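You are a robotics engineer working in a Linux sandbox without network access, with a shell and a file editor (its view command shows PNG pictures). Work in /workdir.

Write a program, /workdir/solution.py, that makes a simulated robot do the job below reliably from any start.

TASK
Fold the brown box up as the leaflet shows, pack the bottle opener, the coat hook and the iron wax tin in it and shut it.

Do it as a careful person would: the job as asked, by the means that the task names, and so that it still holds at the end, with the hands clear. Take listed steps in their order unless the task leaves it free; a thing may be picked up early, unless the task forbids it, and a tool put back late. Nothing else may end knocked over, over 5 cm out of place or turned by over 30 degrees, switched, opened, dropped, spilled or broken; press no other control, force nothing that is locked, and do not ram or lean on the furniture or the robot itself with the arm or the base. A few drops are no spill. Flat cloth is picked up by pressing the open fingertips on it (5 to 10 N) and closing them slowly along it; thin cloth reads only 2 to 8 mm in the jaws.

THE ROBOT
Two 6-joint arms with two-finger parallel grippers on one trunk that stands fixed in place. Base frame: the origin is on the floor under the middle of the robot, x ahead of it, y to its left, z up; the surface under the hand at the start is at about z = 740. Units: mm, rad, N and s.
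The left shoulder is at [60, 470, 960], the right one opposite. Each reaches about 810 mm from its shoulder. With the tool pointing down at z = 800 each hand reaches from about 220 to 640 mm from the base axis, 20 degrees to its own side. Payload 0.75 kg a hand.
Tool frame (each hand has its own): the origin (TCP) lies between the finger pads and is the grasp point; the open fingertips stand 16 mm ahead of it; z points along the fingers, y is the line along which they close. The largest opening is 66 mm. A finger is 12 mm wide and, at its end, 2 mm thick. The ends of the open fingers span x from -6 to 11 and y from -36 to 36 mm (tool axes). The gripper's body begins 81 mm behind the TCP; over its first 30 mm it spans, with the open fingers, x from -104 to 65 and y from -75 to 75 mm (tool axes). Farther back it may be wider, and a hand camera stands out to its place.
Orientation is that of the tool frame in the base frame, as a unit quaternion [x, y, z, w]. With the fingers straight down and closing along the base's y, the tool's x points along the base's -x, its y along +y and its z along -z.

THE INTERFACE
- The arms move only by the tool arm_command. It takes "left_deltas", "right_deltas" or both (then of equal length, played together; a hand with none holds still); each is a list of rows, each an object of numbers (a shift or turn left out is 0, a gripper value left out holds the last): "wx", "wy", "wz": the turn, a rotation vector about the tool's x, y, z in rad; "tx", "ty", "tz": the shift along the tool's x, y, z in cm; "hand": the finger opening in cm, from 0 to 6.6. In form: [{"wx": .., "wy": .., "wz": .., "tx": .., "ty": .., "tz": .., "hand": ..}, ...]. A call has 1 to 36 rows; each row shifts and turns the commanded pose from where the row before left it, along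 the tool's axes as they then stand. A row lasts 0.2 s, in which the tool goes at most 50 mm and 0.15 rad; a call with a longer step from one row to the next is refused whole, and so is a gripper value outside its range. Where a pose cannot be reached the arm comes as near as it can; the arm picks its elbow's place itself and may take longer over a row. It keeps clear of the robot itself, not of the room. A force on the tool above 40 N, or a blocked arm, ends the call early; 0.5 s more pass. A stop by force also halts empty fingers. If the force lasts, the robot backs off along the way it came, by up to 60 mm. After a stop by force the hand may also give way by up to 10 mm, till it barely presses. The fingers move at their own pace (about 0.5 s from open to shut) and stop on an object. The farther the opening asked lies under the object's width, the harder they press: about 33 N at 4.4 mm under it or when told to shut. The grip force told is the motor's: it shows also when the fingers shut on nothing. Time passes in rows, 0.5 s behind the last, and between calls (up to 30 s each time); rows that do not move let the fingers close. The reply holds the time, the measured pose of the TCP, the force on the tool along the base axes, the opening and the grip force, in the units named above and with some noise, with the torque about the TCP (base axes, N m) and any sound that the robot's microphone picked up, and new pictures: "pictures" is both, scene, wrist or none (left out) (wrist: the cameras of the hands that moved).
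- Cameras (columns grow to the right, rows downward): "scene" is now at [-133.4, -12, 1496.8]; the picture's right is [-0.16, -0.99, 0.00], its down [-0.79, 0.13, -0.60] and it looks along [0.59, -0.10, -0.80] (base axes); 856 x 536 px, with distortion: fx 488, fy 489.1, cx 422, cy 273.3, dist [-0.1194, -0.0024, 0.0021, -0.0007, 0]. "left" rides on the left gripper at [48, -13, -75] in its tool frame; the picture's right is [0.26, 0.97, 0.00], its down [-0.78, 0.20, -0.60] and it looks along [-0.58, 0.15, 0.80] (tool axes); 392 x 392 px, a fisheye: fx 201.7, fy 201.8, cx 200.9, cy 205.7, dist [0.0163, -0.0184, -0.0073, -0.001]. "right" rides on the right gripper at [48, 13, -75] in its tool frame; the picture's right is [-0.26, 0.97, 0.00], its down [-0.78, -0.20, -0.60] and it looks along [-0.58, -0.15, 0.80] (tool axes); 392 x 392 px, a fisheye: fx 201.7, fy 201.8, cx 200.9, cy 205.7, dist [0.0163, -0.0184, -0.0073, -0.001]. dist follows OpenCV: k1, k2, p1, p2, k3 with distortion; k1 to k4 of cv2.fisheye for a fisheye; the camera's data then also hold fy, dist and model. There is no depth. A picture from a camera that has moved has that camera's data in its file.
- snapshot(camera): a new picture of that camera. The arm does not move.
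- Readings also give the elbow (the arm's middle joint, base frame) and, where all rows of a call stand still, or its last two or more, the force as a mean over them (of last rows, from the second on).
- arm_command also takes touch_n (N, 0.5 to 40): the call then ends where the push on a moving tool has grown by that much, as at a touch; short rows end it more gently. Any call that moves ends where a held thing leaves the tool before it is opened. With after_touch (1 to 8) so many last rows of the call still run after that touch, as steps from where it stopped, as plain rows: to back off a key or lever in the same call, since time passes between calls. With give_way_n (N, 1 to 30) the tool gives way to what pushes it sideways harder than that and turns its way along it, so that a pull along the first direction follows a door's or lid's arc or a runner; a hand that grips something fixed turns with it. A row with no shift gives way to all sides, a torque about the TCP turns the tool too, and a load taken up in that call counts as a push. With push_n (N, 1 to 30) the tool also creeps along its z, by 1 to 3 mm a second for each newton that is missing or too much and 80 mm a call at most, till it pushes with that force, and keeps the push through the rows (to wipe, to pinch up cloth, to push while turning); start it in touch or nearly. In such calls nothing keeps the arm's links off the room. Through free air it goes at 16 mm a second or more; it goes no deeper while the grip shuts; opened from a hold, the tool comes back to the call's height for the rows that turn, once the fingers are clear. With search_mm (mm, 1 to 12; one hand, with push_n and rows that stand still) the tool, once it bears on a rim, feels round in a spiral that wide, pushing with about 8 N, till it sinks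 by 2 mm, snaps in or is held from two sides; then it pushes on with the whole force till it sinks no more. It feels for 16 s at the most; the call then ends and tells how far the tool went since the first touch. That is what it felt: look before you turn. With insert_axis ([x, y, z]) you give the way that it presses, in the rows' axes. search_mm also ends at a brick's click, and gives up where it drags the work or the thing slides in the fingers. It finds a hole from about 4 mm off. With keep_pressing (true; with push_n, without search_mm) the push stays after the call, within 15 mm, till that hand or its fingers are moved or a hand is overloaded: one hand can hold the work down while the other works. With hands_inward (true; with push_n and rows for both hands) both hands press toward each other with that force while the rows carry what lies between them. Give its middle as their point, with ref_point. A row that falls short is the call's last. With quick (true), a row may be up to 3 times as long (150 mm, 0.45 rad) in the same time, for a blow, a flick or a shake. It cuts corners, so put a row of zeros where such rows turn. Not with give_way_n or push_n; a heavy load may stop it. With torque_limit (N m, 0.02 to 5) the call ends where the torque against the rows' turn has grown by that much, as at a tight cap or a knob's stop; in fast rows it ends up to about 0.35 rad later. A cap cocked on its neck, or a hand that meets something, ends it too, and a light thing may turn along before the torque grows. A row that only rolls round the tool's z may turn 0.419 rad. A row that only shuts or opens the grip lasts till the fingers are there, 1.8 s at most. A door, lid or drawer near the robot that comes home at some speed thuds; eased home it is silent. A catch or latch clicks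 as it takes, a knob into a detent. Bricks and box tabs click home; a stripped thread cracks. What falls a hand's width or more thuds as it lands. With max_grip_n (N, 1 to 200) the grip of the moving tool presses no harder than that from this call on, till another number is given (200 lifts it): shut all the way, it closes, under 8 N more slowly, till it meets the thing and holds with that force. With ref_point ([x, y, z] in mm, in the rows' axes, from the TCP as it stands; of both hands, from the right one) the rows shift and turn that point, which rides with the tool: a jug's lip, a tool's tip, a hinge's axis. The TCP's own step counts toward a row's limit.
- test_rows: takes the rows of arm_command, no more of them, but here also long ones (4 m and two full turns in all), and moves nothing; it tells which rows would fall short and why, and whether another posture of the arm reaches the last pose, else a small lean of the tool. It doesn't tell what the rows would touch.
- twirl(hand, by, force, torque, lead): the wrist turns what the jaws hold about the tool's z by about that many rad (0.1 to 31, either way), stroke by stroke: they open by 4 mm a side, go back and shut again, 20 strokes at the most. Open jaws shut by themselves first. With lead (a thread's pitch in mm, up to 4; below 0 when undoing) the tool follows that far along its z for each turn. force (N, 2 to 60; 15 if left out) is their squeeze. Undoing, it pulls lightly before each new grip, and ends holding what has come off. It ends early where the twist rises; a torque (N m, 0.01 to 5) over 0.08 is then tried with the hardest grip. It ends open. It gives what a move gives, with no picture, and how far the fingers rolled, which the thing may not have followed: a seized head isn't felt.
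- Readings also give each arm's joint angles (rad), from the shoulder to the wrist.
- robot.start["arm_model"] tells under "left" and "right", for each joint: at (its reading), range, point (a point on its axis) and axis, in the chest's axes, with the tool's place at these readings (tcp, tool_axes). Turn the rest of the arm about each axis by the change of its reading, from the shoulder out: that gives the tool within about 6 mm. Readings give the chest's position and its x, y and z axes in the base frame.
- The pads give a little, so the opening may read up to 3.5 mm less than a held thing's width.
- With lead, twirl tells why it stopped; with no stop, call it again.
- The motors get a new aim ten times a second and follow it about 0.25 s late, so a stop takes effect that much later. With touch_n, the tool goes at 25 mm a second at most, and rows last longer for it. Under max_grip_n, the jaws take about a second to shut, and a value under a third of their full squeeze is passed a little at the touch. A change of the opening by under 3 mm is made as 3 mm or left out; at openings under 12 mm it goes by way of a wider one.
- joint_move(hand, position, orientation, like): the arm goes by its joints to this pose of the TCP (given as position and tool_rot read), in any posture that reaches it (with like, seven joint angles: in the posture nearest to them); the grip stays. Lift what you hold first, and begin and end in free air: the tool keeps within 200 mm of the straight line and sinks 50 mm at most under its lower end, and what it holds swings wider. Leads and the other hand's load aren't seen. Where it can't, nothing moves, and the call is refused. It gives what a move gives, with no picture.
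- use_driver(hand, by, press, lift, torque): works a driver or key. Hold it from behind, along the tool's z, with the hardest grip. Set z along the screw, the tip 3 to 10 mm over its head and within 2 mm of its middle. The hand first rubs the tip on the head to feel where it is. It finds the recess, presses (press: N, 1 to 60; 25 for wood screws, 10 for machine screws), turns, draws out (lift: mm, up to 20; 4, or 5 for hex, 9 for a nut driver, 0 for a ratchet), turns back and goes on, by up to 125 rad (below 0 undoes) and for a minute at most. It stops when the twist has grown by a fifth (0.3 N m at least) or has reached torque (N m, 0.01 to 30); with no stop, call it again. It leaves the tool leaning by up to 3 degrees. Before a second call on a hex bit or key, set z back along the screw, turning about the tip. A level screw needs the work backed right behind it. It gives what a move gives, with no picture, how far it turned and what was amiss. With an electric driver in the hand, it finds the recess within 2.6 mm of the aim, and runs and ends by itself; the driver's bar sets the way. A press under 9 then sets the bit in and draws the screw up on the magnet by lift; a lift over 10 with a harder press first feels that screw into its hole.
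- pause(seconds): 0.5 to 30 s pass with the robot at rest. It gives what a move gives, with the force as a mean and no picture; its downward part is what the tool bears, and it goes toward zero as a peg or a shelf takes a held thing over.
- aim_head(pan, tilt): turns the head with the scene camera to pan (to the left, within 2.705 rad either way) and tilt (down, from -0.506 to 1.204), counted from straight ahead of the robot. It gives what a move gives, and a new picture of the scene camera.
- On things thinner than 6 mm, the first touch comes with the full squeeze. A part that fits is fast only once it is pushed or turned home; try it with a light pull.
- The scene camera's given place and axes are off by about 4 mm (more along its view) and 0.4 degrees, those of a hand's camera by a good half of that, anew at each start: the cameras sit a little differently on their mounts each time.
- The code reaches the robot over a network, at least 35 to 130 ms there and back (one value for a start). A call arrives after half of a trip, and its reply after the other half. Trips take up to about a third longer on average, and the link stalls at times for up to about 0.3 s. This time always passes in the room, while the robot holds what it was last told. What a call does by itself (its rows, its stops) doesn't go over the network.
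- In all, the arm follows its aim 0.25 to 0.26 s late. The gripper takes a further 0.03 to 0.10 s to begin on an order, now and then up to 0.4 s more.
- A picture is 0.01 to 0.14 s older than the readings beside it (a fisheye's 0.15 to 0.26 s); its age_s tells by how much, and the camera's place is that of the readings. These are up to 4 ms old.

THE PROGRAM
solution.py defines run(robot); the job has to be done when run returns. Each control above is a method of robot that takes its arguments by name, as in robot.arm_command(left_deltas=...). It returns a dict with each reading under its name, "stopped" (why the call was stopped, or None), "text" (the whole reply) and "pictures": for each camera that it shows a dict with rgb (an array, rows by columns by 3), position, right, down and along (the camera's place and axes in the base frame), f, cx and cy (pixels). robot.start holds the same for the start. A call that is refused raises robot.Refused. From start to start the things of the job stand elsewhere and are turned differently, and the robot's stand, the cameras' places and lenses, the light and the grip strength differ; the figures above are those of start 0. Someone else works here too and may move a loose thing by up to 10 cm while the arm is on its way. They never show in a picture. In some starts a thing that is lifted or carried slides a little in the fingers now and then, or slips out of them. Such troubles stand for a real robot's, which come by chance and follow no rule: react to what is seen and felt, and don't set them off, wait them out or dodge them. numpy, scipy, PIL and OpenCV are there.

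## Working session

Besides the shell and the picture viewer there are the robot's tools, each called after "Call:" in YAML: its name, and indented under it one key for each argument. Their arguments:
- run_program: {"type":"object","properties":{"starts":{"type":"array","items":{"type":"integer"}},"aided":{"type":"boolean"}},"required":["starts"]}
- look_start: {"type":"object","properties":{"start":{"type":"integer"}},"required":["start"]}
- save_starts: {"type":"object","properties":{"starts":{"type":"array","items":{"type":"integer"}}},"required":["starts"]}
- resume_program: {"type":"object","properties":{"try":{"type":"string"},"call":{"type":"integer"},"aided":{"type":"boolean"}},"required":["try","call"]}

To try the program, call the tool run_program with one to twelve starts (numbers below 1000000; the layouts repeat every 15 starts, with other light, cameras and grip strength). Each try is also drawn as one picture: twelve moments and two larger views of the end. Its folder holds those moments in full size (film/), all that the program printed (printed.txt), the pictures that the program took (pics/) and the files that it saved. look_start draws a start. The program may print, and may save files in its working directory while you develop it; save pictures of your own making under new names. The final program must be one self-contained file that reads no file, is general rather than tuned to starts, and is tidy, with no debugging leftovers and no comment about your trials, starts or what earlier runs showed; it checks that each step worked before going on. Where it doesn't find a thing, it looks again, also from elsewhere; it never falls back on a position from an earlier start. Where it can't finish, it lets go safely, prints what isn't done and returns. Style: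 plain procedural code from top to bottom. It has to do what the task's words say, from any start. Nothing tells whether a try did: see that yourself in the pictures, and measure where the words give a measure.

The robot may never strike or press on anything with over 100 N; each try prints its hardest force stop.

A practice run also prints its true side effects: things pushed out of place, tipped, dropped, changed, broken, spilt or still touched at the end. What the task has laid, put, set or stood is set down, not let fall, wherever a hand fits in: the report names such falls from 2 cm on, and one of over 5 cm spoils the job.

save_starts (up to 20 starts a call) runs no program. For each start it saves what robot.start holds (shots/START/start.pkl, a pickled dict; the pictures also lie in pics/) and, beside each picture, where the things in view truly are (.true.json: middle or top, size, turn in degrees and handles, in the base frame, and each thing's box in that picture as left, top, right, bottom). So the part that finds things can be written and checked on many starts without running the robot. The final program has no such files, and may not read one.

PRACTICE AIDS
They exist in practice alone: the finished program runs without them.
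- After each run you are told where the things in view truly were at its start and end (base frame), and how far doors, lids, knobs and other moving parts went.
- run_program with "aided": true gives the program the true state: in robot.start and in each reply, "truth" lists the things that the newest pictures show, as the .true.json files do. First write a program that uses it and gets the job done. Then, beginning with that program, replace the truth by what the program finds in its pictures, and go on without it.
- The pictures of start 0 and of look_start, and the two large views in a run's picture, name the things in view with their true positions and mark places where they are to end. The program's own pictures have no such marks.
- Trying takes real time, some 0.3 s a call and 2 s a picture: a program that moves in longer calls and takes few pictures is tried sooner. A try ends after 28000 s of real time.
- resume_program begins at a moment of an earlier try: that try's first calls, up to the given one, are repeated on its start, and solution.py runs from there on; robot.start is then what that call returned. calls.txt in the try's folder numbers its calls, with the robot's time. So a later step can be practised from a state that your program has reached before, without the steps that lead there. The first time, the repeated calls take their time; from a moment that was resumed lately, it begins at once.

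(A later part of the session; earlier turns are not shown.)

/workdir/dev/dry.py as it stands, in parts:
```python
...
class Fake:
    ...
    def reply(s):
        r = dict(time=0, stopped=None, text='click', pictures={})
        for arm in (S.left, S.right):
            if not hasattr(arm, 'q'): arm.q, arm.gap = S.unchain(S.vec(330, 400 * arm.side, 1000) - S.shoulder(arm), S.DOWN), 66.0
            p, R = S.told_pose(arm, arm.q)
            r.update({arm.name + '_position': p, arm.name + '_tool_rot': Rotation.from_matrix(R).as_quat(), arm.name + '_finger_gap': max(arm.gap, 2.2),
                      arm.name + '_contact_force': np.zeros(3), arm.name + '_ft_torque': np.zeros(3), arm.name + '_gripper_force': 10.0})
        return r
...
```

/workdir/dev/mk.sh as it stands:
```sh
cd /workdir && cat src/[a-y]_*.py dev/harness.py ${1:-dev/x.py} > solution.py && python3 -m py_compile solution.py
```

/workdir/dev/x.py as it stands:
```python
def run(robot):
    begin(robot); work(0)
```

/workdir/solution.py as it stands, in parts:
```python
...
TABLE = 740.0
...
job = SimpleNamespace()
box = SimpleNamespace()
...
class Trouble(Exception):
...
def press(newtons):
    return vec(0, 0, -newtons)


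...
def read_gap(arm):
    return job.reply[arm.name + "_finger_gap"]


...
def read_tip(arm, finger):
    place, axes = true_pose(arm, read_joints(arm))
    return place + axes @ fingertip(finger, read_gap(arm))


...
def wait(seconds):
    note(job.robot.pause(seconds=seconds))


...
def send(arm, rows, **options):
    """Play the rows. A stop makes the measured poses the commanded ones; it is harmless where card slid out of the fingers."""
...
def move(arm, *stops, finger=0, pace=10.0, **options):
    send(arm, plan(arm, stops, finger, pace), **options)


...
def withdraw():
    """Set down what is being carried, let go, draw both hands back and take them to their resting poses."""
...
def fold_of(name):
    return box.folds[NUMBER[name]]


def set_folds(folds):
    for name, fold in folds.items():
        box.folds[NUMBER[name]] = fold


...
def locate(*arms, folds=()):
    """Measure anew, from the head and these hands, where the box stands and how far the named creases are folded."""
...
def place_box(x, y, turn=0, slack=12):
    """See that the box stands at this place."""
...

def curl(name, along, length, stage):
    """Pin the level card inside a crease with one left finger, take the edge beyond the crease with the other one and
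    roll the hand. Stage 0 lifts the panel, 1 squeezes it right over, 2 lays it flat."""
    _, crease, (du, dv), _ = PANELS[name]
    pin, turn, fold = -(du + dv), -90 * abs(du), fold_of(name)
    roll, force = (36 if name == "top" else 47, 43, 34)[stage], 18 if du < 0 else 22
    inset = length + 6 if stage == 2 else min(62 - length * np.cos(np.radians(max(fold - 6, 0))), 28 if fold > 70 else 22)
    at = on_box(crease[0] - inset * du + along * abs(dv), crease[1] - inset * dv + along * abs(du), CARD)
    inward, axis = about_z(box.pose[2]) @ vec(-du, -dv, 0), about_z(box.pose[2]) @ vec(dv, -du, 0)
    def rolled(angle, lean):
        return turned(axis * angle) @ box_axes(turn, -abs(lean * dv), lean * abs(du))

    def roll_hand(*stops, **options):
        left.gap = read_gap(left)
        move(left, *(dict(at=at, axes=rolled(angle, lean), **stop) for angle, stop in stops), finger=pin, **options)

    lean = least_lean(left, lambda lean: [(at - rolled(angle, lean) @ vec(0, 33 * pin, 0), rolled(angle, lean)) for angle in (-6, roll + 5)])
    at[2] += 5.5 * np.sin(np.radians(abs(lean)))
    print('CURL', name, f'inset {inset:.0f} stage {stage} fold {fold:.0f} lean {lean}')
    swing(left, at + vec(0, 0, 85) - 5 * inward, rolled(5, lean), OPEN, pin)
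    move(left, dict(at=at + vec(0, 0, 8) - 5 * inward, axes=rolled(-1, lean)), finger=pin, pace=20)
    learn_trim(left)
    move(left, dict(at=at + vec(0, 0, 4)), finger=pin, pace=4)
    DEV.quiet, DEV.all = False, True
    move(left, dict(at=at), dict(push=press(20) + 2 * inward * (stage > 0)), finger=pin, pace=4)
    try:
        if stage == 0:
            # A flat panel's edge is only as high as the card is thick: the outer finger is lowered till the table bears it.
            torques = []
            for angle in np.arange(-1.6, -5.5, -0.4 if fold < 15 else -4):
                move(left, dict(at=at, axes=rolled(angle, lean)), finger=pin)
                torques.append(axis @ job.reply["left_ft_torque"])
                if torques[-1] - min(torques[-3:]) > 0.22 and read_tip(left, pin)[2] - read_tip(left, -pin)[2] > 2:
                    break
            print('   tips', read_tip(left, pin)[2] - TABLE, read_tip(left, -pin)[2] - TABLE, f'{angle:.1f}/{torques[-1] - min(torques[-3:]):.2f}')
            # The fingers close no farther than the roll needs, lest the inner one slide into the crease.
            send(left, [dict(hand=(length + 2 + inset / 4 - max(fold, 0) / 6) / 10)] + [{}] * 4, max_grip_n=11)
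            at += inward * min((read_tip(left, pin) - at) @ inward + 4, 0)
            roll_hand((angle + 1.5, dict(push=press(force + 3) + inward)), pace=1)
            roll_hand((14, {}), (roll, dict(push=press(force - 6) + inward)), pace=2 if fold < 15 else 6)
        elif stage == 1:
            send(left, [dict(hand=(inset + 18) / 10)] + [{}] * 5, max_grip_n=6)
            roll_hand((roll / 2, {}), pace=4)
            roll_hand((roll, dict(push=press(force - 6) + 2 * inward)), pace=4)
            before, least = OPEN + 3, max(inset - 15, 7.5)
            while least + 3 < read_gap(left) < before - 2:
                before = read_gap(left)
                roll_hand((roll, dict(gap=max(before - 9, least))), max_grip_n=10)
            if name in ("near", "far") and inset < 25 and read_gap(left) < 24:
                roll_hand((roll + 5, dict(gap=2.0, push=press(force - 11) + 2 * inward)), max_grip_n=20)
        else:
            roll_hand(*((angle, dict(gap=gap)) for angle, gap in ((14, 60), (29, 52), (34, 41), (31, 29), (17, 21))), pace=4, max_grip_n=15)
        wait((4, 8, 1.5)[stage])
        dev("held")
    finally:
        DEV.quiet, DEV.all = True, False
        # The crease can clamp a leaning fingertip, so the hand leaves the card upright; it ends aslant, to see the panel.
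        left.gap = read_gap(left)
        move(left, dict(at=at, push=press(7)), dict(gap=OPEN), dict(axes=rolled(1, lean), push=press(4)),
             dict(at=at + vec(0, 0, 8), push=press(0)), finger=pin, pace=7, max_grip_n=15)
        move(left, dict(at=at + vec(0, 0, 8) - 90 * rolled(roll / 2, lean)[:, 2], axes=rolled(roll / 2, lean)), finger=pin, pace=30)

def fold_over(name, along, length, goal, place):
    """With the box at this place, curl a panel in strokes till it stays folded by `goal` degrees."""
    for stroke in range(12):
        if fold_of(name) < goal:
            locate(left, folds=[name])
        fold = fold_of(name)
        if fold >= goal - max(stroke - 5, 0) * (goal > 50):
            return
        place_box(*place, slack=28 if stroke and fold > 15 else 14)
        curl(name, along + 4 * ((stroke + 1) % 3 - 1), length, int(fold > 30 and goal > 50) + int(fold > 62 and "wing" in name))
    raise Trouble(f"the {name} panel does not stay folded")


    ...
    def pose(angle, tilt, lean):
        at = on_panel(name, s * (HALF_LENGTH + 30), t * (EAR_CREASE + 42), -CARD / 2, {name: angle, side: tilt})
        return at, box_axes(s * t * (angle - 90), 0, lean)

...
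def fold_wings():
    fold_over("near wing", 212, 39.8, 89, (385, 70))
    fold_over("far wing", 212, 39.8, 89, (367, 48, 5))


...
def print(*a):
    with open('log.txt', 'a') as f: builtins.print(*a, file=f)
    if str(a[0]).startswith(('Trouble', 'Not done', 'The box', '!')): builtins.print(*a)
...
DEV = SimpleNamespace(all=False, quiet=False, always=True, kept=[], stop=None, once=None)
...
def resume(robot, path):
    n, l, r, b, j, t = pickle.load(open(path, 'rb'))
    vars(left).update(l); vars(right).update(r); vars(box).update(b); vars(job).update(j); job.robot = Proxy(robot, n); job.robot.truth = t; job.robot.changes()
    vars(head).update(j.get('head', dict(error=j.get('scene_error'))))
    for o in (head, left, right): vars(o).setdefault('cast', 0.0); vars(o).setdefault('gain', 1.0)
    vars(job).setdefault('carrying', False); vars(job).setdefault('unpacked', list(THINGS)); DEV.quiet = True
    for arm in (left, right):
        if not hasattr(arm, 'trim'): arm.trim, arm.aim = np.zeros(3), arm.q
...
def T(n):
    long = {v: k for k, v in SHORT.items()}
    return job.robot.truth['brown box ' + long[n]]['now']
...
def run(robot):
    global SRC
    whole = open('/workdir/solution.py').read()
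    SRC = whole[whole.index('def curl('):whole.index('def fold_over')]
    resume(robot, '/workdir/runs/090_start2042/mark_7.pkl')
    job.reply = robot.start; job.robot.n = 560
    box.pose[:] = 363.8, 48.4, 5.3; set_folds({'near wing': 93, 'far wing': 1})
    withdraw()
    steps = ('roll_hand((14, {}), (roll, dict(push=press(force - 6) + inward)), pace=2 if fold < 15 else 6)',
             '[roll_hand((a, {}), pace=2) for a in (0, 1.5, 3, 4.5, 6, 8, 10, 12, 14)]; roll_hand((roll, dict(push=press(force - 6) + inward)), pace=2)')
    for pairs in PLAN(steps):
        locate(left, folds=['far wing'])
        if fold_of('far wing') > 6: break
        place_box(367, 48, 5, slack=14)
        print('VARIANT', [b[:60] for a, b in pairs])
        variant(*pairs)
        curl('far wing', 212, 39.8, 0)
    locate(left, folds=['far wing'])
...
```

Call:
resume_program:
  try: "090_start2042"
  call: 560
  aided: true

```text
start 2042: the program ran to its end; ended at 1183 s after 125 calls; force stops 0; side effects: none; picture: runs/092_start2042/film.png
truly, at the start (base frame, mm): brown box middle [448.0, 73.0, 741.0], turned -21.0 degrees; bottle opener middle [345.0, -273.0, 748.0], turned -87.0 degrees; brown box inside top [448.0, 75.0, 743.0], turned -21.0 degrees; coat hook middle [528.0, -336.0, 749.0], turned 5.0 degrees; iron wax tin middle [459.0, -231.0, 749.0], turned 28.0 degrees; brown box left side middle [339.0, 114.0, 741.0], turned to 0.0 degrees (shut 90.0, open 0.0); brown box left front ear middle [303.0, 18.0, 741.0], turned to -0.0 degrees (shut 90.0, open 0.0); brown box front wall middle [412.0, -22.0, 741.0], turned to -0.0 degrees (shut 90.0, open 0.0); brown box left back ear middle [375.0, 208.0, 741.0], turned to 0.0 degrees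 (shut 90.0, open 0.0); brown box wall top middle [402.0, -48.0, 741.0], turned to -0.0 degrees (shut 90.0, open 0.0); brown box inner wall middle [392.0, -73.0, 741.0], turned to 0.0 degrees (shut 90.0, open 0.0); brown box back wall middle [483.0, 168.0, 741.0], turned to -0.0 degrees (shut 90.0, open 0.0); brown box right side middle [556.0, 32.0, 741.0], turned to 0.0 degrees (shut 90.0, open 0.0); brown box right front ear middle [520.0, -64.0, 741.0], turned to -0.0 degrees (shut 90.0, open 0.0); brown box left lid wing middle [420.0, 298.0, 741.0], turned to 0.0 degrees (shut 90.0, open 0.0); brown box lid middle [518.0, 257.0, 741.0], turned to 0.0 degrees (shut 90.0, open 0.0)
truly, at the end (base frame, mm): brown box middle [356.0, 46.0, 742.0], turned 7.0 degrees; bottle opener middle [345.0, -273.0, 748.0], turned -87.0 degrees; brown box inside top [356.0, 48.0, 743.0], turned 7.0 degrees; coat hook middle [528.0, -336.0, 749.0], turned 5.0 degrees; iron wax tin middle [459.0, -231.0, 749.0], turned 28.0 degrees; brown box right lid wing middle [437.0, 257.0, 742.0], turned to 0.9 degrees (shut 90.0, open 0.0); brown box lid middle [333.0, 242.0, 741.0], turned to 0.0 degrees (shut 90.0, open 0.0); brown box lid flap middle [322.0, 333.0, 742.0], turned to 0.6 degrees (shut 90.0, open 0.0); brown box right back ear middle [411.0, 125.0, 766.0], turned to 92.5 degrees (shut 90.0, open 0.0); brown box back wall middle [344.0, 146.0, 742.0], turned to -0.0 degrees (shut 90.0, open 0.0); brown box left lid wing middle [246.0, 234.0, 760.0], turned to 90.9 degrees (shut 90.0, open 0.0); brown box left back ear middle [284.0, 109.0, 766.0], turned to 93.0 degrees (shut 90.0, open 0.0); brown box right side middle [447.0, 57.0, 766.0], turned to 89.5 degrees (shut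 90.0, open 0.0); brown box left side middle [265.0, 35.0, 766.0], turned to 89.2 degrees (shut 90.0, open 0.0); brown box wall top middle [365.0, -27.0, 791.0], turned to 80.2 degrees (shut 90.0, open 0.0); brown box inner wall middle [365.0, -23.0, 768.0], turned to 98.9 degrees (shut 90.0, open 0.0)
truly, parts that move: brown box left side turns from 90 (shut) to 0 (open) degrees: 0 at the start, 0 to 89.4 on the way, 89.2 at the end; brown box left front ear turns from 90 (shut) to 0 (open) degrees: -0 at the start, -0 to -0 on the way, -0 at the end; brown box front wall turns from 90 (shut) to 0 (open) degrees: -0 at the start, -0 to 89.5 on the way, 89.5 at the end; brown box left back ear turns from 90 (shut) to 0 (open) degrees: 0 at the start, 0 to 93.2 on the way, 93 at the end; brown box wall top turns from 90 (shut) to 0 (open) degrees: -0 at the start, -0 to 80.2 on the way, 80.2 at the end; brown box inner wall turns from 90 (shut) to 0 (open) degrees: 0 at the start, 0 to 99 on the way, 98.9 at the end; brown box back wall turns from 90 (shut) to 0 (open) degrees: -0 at the start, -0.2 to 0.2 on the way, -0 at the end; brown box right side turns from 90 (shut) to 0 (open) degrees: 0 at the start, 0 to 89.6 on the way, 89.5 at the end
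```

```bash
cd /workdir && cat runs/092_start2042/log.txt | grep -v "g66.0" | cut -c1-110 | sed -n 1,80p
```

```text
#567 seen 470 0.013 0.95 [363.1  48.4   5.1] far wing:-0.2 box=364,47,1/5/0 nw=91.1 near=89.4
VARIANT ['[roll_hand((a, {}), pace=2) for a in (0, 1.5, 3, 4.5, 6, 8, ', 'max_grip_n=13']
CURL far wing inset 22 stage 0 fold -0 lean 0
   tips 2.3597034089890485 0.11222384622783466 -2.8/0.25
 576l [98 212 1] e[1 -1 -0] F23 g63.4/11 
 577l [97 212 2] e[2 -1 0] F16 g63.0/12 fw=3.9
 578l [96 212 3] e[2 -0 0] F15 g63.0/12 fw=5.7
 579l [96 212 4] e[2 -1 0] F15 g62.7/11 fw=7.7
 580l [96 212 5] e[2 -1 0] F13 g62.7/10 fw=9.7
 581l [96 212 5] e[1 -0 0] F13 g62.7/11 fw=11.6
 582l [96 212 6] e[1 0 0] F13 g62.4/12 box=365,47,1/5/0 fw=14.0
 583l [96 212 7] e[-4 1 -1] F15 g48.5/0 box=366,48,1/5/0 fw=0.2
 584l [89 212 7] e[1 2 -0] F11 g47.9/0 box=365,48,1/5/0
 585l [88 212 8] e[-1 2 -0] F12 g47.9/0 box=364,48,1/5/0
 586l [88 212 9] e[-1 3 -0] F12 g47.9/0 box=363,48,1/5/0
 587l [81 212 21] e[-2 4 -1] F25 g46.5/0 
#593 seen 538 0.011 0.94 [358.3  50.6   4.5] far wing:1.2 box=360,49,1/5/0
VARIANT ['[roll_hand((a, {}), pace=2) for a in (0, 1.5, 3, 4.5, 6, 8, ', 'max_grip_n=15']
CURL far wing inset 22 stage 0 fold 1 lean 0
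   tips 2.497830228780458 -0.1156308290214838 -3.2/0.42
 603l [98 212 1] e[2 -1 -0] F22 g61.1/13 box=361,49,1/4/0
 604l [96 212 2] e[4 -1 0] F14 g61.1/13 fw=3.7
 605l [96 212 3] e[4 -1 0] F13 g60.7/12 fw=5.7
 606l [96 212 4] e[4 -0 0] F13 g55.4/14 box=360,48,1/5/0
 607l [93 212 4] e[4 1 0] F11 g48.5/0 box=359,48,1/5/0 fw=1.3
 608l [90 212 5] e[5 2 0] F12 g48.5/0 box=357,49,1/6/0
 609l [90 212 6] e[3 3 0] F12 g48.5/0 box=356,49,1/6/0
 610l [89 212 6] e[2 3 -0] F12 g48.5/0 box=355,49,1/6/0
 611l [89 212 7] e[2 4 -0] F12 g48.2/0 
 612l [89 212 8] e[0 4 -0] F13 g48.2/0 box=354,49,1/6/0
 613l [89 212 9] e[0 4 -0] F13 g48.2/0 
 614l [82 212 21] e[-1 5 -1] F26 g46.9/0 
#615 held box=353,49,1/6/0
#620 seen 509 0.011 0.94 [349.5  50.7   5.6] far wing:3.7 box=352,49,1/6/0
#629 seen 344 0.012 0.76 [367.1  45.8   5.6] box=368,44,1/5/0
VARIANT ['[roll_hand((a, {}), pace=2) for a in (0, 1.5, 3, 4.5, 6, 8, ', 'max_grip_n=17']
CURL far wing inset 22 stage 0 fold 4 lean 0
 639l [98 212 1] e[1 -0 0] F22 g65.7/0 
   tips 2.5578540803618353 -0.1551737304848757 -3.6/0.93
 640l [98 212 1] e[2 -1 0] F20 g61.1/15 
 641l [96 212 2] e[5 0 1] F12 g48.5/7 box=366,44,1/6/0 fw=4.2
 642l [90 212 3] e[6 3 0] F12 g48.5/6 box=365,44,1/7/0 fw=5.9
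 643l [90 212 4] e[5 3 0] F12 g48.2/6 box=364,44,1/7/0 fw=7.6
 644l [90 212 4] e[5 3 0] F12 g48.2/6 fw=9.2
 645l [90 212 5] e[4 4 0] F13 g48.2/6 fw=10.8
 646l [90 212 6] e[3 4 0] F13 g48.2/5 fw=11.8
 647l [90 212 6] e[3 4 -0] F14 g47.9/5 fw=13.3
 648l [89 212 7] e[3 4 -0] F13 g47.9/5 box=363,44,1/7/0 fw=14.4
 649l [89 212 8] e[1 4 -0] F12 g45.2/0 fw=0.1
 650l [88 212 8] e[1 5 -0] F12 g44.9/0 box=363,44,1/8/0
 651l [81 212 19] e[1 6 -0] F23 g43.9/0 
#657 seen 516 0.009 0.94 [358.1  45.5   6.8] far wing:3.1 box=360,44,1/7/0
VARIANT ['[roll_hand((a, {}), pace=2) for a in (0, 1.5, 3, 4.5, 6, 8, ', 'max_grip_n=20']
CURL far wing inset 22 stage 0 fold 3 lean 0
 667l [98 212 1] e[0 -2 0] F22 g65.3/0 
   tips 2.594749536576387 -0.23910715706006158 -3.6/1.05
 668l [98 212 1] e[7 -2 1] F19 g50.2/10 fw=2.2
 669l [101 212 2] e[4 -2 0] F12 g50.2/9 fw=3.8
 670l [101 212 3] e[4 -2 0] F12 g49.8/9 fw=6.0
 671l [100 212 4] e[4 -1 0] F13 g49.8/9 fw=7.9
 672l [100 212 4] e[2 -0 0] F12 g49.8/8 box=360,45,1/7/0 fw=9.2
 673l [100 212 5] e[2 -0 0] F12 g49.5/8 fw=10.9
 674l [100 212 6] e[1 1 0] F13 g49.5/8 box=360,45,1/8/0 fw=12.2
 675l [100 212 6] e[0 1 0] F11 g49.5/8 box=359,45,1/8/0 fw=14.4
 676l [100 212 7] e[0 1 0] F14 g49.2/7 fw=15.9
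 677l [100 212 8] e[-2 2 -0] F13 g46.2/0 fw=0.9
 678l [98 212 9] e[-0 2 -0] F11 g45.9/0 
 679l [91 212 20] e[-1 3 -1] F24 g44.6/0 
#685 seen 502 0.009 0.94 [354.1  47.8   6.9] far wing:3.2 box=356,46,1/7/0
```

```bash
cd /workdir && cat > dev/x3.py <<'E'
def variant(*pairs):
    src = SRC
    for a, b in pairs:
        assert a in src, a
        src = src.replace(a, b)
    g = globals(); exec(src, g)
def margin(tag, pin):
    th = np.radians(T('fw')); d = read_tip(left, -pin)[2] - read_tip(left, pin)[2] + 3
    print(f'  M {tag} fw={T("fw"):.1f} tip={d:.1f} pin={read_tip(left, pin)[2] - TABLE:.1f} margin={1.5 - 1.5 * np.cos(th) + 39.8 * np.sin(th) - d:.1f} gap={read_gap(left):.1f}/{job.reply["left_gripper_force"]:.0f} F={job.reply["left_contact_force"][2]:.0f} T={job.reply["left_ft_torque"][1]:.2f}')
def run(robot):
    global SRC
    whole = open('/workdir/solution.py').read()
    SRC = whole[whole.index('def curl('):whole.index('def fold_over')].replace('DEV.quiet, DEV.all = False, True', 'pass')
    resume(robot, '/workdir/runs/090_start2042/mark_7.pkl')
    job.reply = robot.start; job.robot.n = 560
    box.pose[:] = 363.8, 48.4, 5.3; set_folds({'near wing': 93, 'far wing': 1})
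    withdraw()
    steps = [('roll_hand((14, {}), (roll, dict(push=press(force - 6) + inward)), pace=2 if fold < 15 else 6)',
             'margin("up", pin); [(roll_hand((a, {}), pace=2), margin(a, pin)) for a in (2, 4)]'),
             ('            at += inward * min(', '            margin("closed", pin)\n            at += inward * min('), ('wait((4, 8, 1.5)[stage])', 'pass')]
    for name, pairs in PLAN():
        locate(left, folds=['far wing'])
        if fold_of('far wing') > 7: break
        place_box(367, 48, 5, slack=14)
        print('VARIANT', name)
        variant(*steps, *pairs)
        curl('far wing', 212, 39.8, 0)
    locate(left, folds=['far wing'])
def deeper(by, force):
    return [('            send(left, [dict(hand=(length + 2', f'            angle -= {by}; move(left, dict(at=at, axes=rolled(angle, lean), push=press({force})), finger=pin); margin("down", pin)\n            send(left, [dict(hand=(length + 2')]
def after(by, force, g):
    return [('max_grip_n=11)', f'max_grip_n={g}); margin("light", pin); angle -= {by}; roll_hand((angle, dict(push=press({force}))), pace=1); margin("down", pin); send(left, [dict(hand=(length + 2 + inset / 4) / 10)] + [{{}}] * 3, max_grip_n=11)')]
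def PLAN():
    return [('plain', []), ('deeper 1/20', deeper(1, 20)), ('deeper 0/28', deeper(0, 28)), ('deeper 1/28', deeper(1, 28)), ('deeper 2/28', deeper(2, 28)),
            ('after 1/28/6', after(1, 28, 6)), ('after 1/28/11', after(1, 28, 11)), ('deeper -0.6/20', deeper(-0.6, 20))]
E
sh dev/mk.sh dev/x3.py
```

```text
(no output)
```

Call:
resume_program:
  try: "090_start2042"
  call: 560
  aided: true

```text
start 2042: the program ran to its end; ended at 1228 s after 175 calls; force stops 0; side effects: none; picture: runs/093_start2042/film.png
truly, at the start (base frame, mm): brown box middle [448.0, 73.0, 741.0], turned -21.0 degrees; bottle opener middle [345.0, -273.0, 748.0], turned -87.0 degrees; brown box inside top [448.0, 75.0, 743.0], turned -21.0 degrees; coat hook middle [528.0, -336.0, 749.0], turned 5.0 degrees; iron wax tin middle [459.0, -231.0, 749.0], turned 28.0 degrees; brown box left side middle [339.0, 114.0, 741.0], turned to 0.0 degrees (shut 90.0, open 0.0); brown box left front ear middle [303.0, 18.0, 741.0], turned to -0.0 degrees (shut 90.0, open 0.0); brown box front wall middle [412.0, -22.0, 741.0], turned to -0.0 degrees (shut 90.0, open 0.0); brown box left back ear middle [375.0, 208.0, 741.0], turned to 0.0 degrees (shut 90.0, open 0.0); brown box wall top middle [402.0, -48.0, 741.0], turned to -0.0 degrees (shut 90.0, open 0.0); brown box inner wall middle [392.0, -73.0, 741.0], turned to 0.0 degrees (shut 90.0, open 0.0); brown box back wall middle [483.0, 168.0, 741.0], turned to -0.0 degrees (shut 90.0, open 0.0); brown box right side middle [556.0, 32.0, 741.0], turned to 0.0 degrees (shut 90.0, open 0.0); brown box right front ear middle [520.0, -64.0, 741.0], turned to -0.0 degrees (shut 90.0, open 0.0);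 brown box left lid wing middle [420.0, 298.0, 741.0], turned to 0.0 degrees (shut 90.0, open 0.0); brown box lid middle [518.0, 257.0, 741.0], turned to 0.0 degrees (shut 90.0, open 0.0)
truly, at the end (base frame, mm): brown box middle [366.0, 44.0, 742.0], turned 7.0 degrees; bottle opener middle [345.0, -273.0, 748.0], turned -87.0 degrees; brown box inside top [366.0, 46.0, 743.0], turned 7.0 degrees; coat hook middle [528.0, -336.0, 749.0], turned 5.0 degrees; iron wax tin middle [459.0, -231.0, 749.0], turned 28.0 degrees; brown box right lid wing middle [448.0, 255.0, 742.0], turned to 0.6 degrees (shut 90.0, open 0.0); brown box lid middle [343.0, 240.0, 741.0], turned to 0.0 degrees (shut 90.0, open 0.0); brown box lid flap middle [333.0, 331.0, 742.0], turned to 0.4 degrees (shut 90.0, open 0.0); brown box right back ear middle [422.0, 123.0, 766.0], turned to 92.5 degrees (shut 90.0, open 0.0); brown box back wall middle [355.0, 145.0, 742.0], turned to -0.0 degrees (shut 90.0, open 0.0); brown box left lid wing middle [257.0, 233.0, 760.0], turned to 90.8 degrees (shut 90.0, open 0.0); brown box left back ear middle [294.0, 108.0, 766.0], turned to 93.1 degrees (shut 90.0, open 0.0); brown box right side middle [457.0, 55.0, 766.0], turned to 89.5 degrees (shut 90.0, open 0.0); brown box left side middle [275.0, 33.0, 766.0], turned to 89.2 degrees (shut 90.0, open 0.0); brown box wall top middle [375.0, -29.0, 791.0], turned to 80.2 degrees (shut 90.0, open 0.0); brown box inner wall middle [374.0, -25.0, 768.0], turned to 98.8 degrees (shut 90.0, open 0.0)
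truly, parts that move: brown box left side turns from 90 (shut) to 0 (open) degrees: 0 at the start, 0 to 89.4 on the way, 89.2 at the end; brown box left front ear turns from 90 (shut) to 0 (open) degrees: -0 at the start, -0 to -0 on the way, -0 at the end; brown box front wall turns from 90 (shut) to 0 (open) degrees: -0 at the start, -0 to 89.5 on the way, 89.5 at the end; brown box left back ear turns from 90 (shut) to 0 (open) degrees: 0 at the start, 0 to 93.2 on the way, 93.1 at the end; brown box wall top turns from 90 (shut) to 0 (open) degrees: -0 at the start, -0 to 80.2 on the way, 80.2 at the end; brown box inner wall turns from 90 (shut) to 0 (open) degrees: 0 at the start, 0 to 99 on the way, 98.8 at the end; brown box back wall turns from 90 (shut) to 0 (open) degrees: -0 at the start, -0.1 to 0.2 on the way, -0 at the end; brown box right side turns from 90 (shut) to 0 (open) degrees: 0 at the start, 0 to 89.6 on the way, 89.5 at the end
```

```bash
cd /workdir && cat runs/093_start2042/log.txt | grep -v "seen\|CURL" | cut -c1-110 | sed -n 1,90p
```

```text
VARIANT plain
   tips 2.6219622601161063 0.12021729646721724 -3.2/0.36
  M closed fw=0.5 tip=0.4 pin=2.5 margin=-0.0 gap=64.0/9 F=22 T=0.29
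  M up fw=3.6 tip=2.6 pin=2.8 margin=-0.1 gap=63.7/9 F=14 T=0.56
  M 2 fw=9.0 tip=6.3 pin=2.7 margin=-0.1 gap=63.4/9 F=13 T=0.60
  M 4 fw=11.6 tip=8.2 pin=2.8 margin=-0.1 gap=63.4/9 F=13 T=0.60
#580 held box=365,47,1/5/0 fw=11.6
VARIANT deeper 1/20
   tips 2.554035752282175 -0.04748455006858876 -3.2/0.50
  M down fw=0.2 tip=-0.3 pin=3.1 margin=0.4 gap=64.7/0 F=26 T=-0.75
  M closed fw=0.3 tip=0.3 pin=2.5 margin=-0.1 gap=56.4/9 F=23 T=0.07
  M up fw=2.0 tip=1.6 pin=2.5 margin=-0.2 gap=56.4/9 F=16 T=0.57
  M 2 fw=8.3 tip=6.1 pin=2.7 margin=-0.4 gap=56.1/9 F=14 T=0.53
  M 4 fw=10.3 tip=7.7 pin=2.8 margin=-0.5 gap=55.8/9 F=13 T=0.47
#599 held box=364,47,1/5/0 fw=10.3
VARIANT deeper 0/28
   tips 2.4553327517010075 -0.20601358188719132 -3.6/0.85
  M down fw=0.2 tip=0.3 pin=2.3 margin=-0.1 gap=65.3/0 F=29 T=-0.10
  M closed fw=0.4 tip=0.4 pin=2.3 margin=-0.2 gap=63.4/9 F=31 T=0.42
  M up fw=3.3 tip=2.6 pin=2.6 margin=-0.3 gap=63.4/10 F=16 T=0.55
  M 2 fw=8.7 tip=6.3 pin=2.8 margin=-0.3 gap=62.7/10 F=14 T=0.57
  M 4 fw=11.4 tip=8.6 pin=2.9 margin=-0.7 gap=62.7/9 F=14 T=0.62
#619 held box=363,47,1/6/0 fw=11.4
VARIANT deeper 1/28
   tips 2.607819394200078 -0.13341742479826735 -3.6/0.68
  M down fw=0.2 tip=0.1 pin=2.5 margin=-0.0 gap=64.7/0 F=31 T=-0.71
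  M closed fw=0.4 tip=0.3 pin=2.1 margin=-0.0 gap=58.4/10 F=32 T=0.16
  M up fw=1.6 tip=1.4 pin=2.7 margin=-0.3 gap=58.4/9 F=16 T=0.57
  M 2 fw=8.3 tip=6.3 pin=2.8 margin=-0.5 gap=57.8/9 F=16 T=0.60
  M 4 fw=10.4 tip=8.1 pin=2.8 margin=-0.9 gap=57.8/10 F=16 T=0.37
#639 held box=362,47,1/7/0 fw=10.4
VARIANT deeper 2/28
   tips 2.5038683649809172 -0.06574858311034859 -3.6/0.31
  M down fw=0.3 tip=-1.1 pin=4.0 margin=1.3 gap=63.7/0 F=34 T=-1.00
  M closed fw=0.5 tip=0.3 pin=2.6 margin=0.0 gap=49.2/8 F=28 T=-0.12
  M up fw=1.1 tip=0.9 pin=2.7 margin=-0.1 gap=48.8/7 F=17 T=0.48
  M 2 fw=7.4 tip=5.5 pin=2.8 margin=-0.3 gap=48.8/6 F=13 T=0.40
  M 4 fw=9.1 tip=6.9 pin=2.9 margin=-0.6 gap=48.5/6 F=13 T=0.47
#659 held box=361,47,1/8/0 fw=9.1
VARIANT after 1/28/6
   tips 2.4523391139715613 -0.1447326262674551 -3.6/0.49
  M light fw=0.2 tip=0.3 pin=2.6 margin=-0.2 gap=64.7/5 F=24 T=0.05
  M down fw=0.2 tip=0.3 pin=2.4 margin=-0.1 gap=59.7/6 F=28 T=-0.09
  M closed fw=0.2 tip=0.4 pin=2.4 margin=-0.3 gap=59.1/9 F=28 T=-0.01
  M up fw=1.9 tip=1.6 pin=2.5 margin=-0.3 gap=58.7/9 F=15 T=0.40
  M 2 fw=8.0 tip=6.1 pin=2.9 margin=-0.6 gap=58.4/10 F=12 T=0.51
  M 4 fw=10.6 tip=7.9 pin=2.7 margin=-0.5 gap=58.1/9 F=14 T=0.52
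#680 held box=361,46,1/9/0 fw=10.6
VARIANT after 1/28/11
   tips 2.40455549946671 -0.19221213572336637 -3.6/0.76
  M light fw=0.2 tip=0.4 pin=2.6 margin=-0.2 gap=62.7/9 F=24 T=0.18
  M down fw=0.2 tip=0.3 pin=2.3 margin=-0.2 gap=61.7/9 F=30 T=0.02
  M closed fw=0.2 tip=0.4 pin=2.3 margin=-0.3 gap=60.1/10 F=30 T=0.12
  M up fw=2.1 tip=1.7 pin=2.7 margin=-0.3 gap=60.1/9 F=17 T=0.62
  M 2 fw=8.6 tip=6.4 pin=2.8 margin=-0.5 gap=59.7/9 F=13 T=0.56
  M 4 fw=11.0 tip=8.3 pin=3.0 margin=-0.7 gap=59.4/8 F=13 T=0.53
#710 held box=369,46,1/5/0 fw=11.0
VARIANT deeper -0.6/20
   tips 2.5547391617615176 0.09110768578034367 -3.6/0.33
  M down fw=0.2 tip=1.0 pin=2.8 margin=-0.8 gap=66.0/0 F=12 T=0.55
  M closed fw=0.5 tip=1.2 pin=2.7 margin=-0.8 gap=63.0/9 F=14 T=0.50
  M up fw=2.7 tip=2.7 pin=2.7 margin=-0.8 gap=63.0/9 F=16 T=0.61
  M 2 fw=7.9 tip=6.4 pin=2.6 margin=-1.0 gap=62.7/9 F=15 T=0.64
  M 4 fw=9.1 tip=8.0 pin=2.9 margin=-1.7 gap=62.4/9 F=16 T=0.55
#730 held box=367,44,1/6/0 fw=9.1
```

```bash
cd /workdir; ls; ls src dev; wc -l src/*; cat dev/final.py; cat dev/mk.sh
```

```text
__pycache__
dev
pics
runs
shots
solution.py
src
src_070
src_076
src_077
src_078
src_083
src_086
src_089
src_ctx8
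start0
dev:
bal.py
base.py
bear.py
cam.py
casts.py
casts2.py
closes.py
curls.py
disturb.py
dry.py
dry_ears.py
e1.py
e2.py
faults.py
final.py
fit0.py
fit1.py
fit2.py
fit3.py
fit4.py
fit5.py
fit6.py
folds_eval.py
forces.py
geo.py
grip_view.py
harness.py
kept.py
kin.py
lib.py
mk.sh
mont.py
obs.pkl
obs2.pkl
off.py
plot.py
sec.sh
show_like.py
show_seen.py
src_ctx6
stage0.py
sum.py
sysid.py
sysid2.py
t.py
things_eval.py
tones.py
x.py
x1.py
x2.py
x3.py
x_curl2.py
x_sysid.py

src:
a_head.py
b_arm.py
c_box.py
d_see.py
e_prep.py
f_fold.py
g_shut.py
h_pack.py
i_run.py
   73 src/a_head.py
  267 src/b_arm.py
   93 src/c_box.py
  227 src/d_see.py
  135 src/e_prep.py
  238 src/f_fold.py
  110 src/g_shut.py
  263 src/h_pack.py
   45 src/i_run.py
 1451 total
"""Build the final solution.py from src/ without the dev lines."""
import glob, re, sys
text = ''.join(open(p).read() for p in sorted(glob.glob('/workdir/src/[a-y]_*.py')))
lines = [l for l in text.split('\n') if not re.match(r"\s*(DEV\.|dev\(|keep\(|mark\(|print\('CURL'|print\('   tips')", l)]
text = '\n'.join(lines).rstrip() + '\n'
text = re.sub(r'\n+(# -{20,} )', r'\n\n\n\1', text)
assert 'DEV' not in text and 'truth' not in text
compile(text, 'solution.py', 'exec')
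open(sys.argv[1] if len(sys.argv) > 1 else '/workdir/solution.py', 'w').write(text)
print(len(text.split('\n')), 'lines; longest', max(map(len, text.split('\n'))))
cd /workdir && cat src/[a-y]_*.py dev/harness.py ${1:-dev/x.py} > solution.py && python3 -m py_compile solution.py
```

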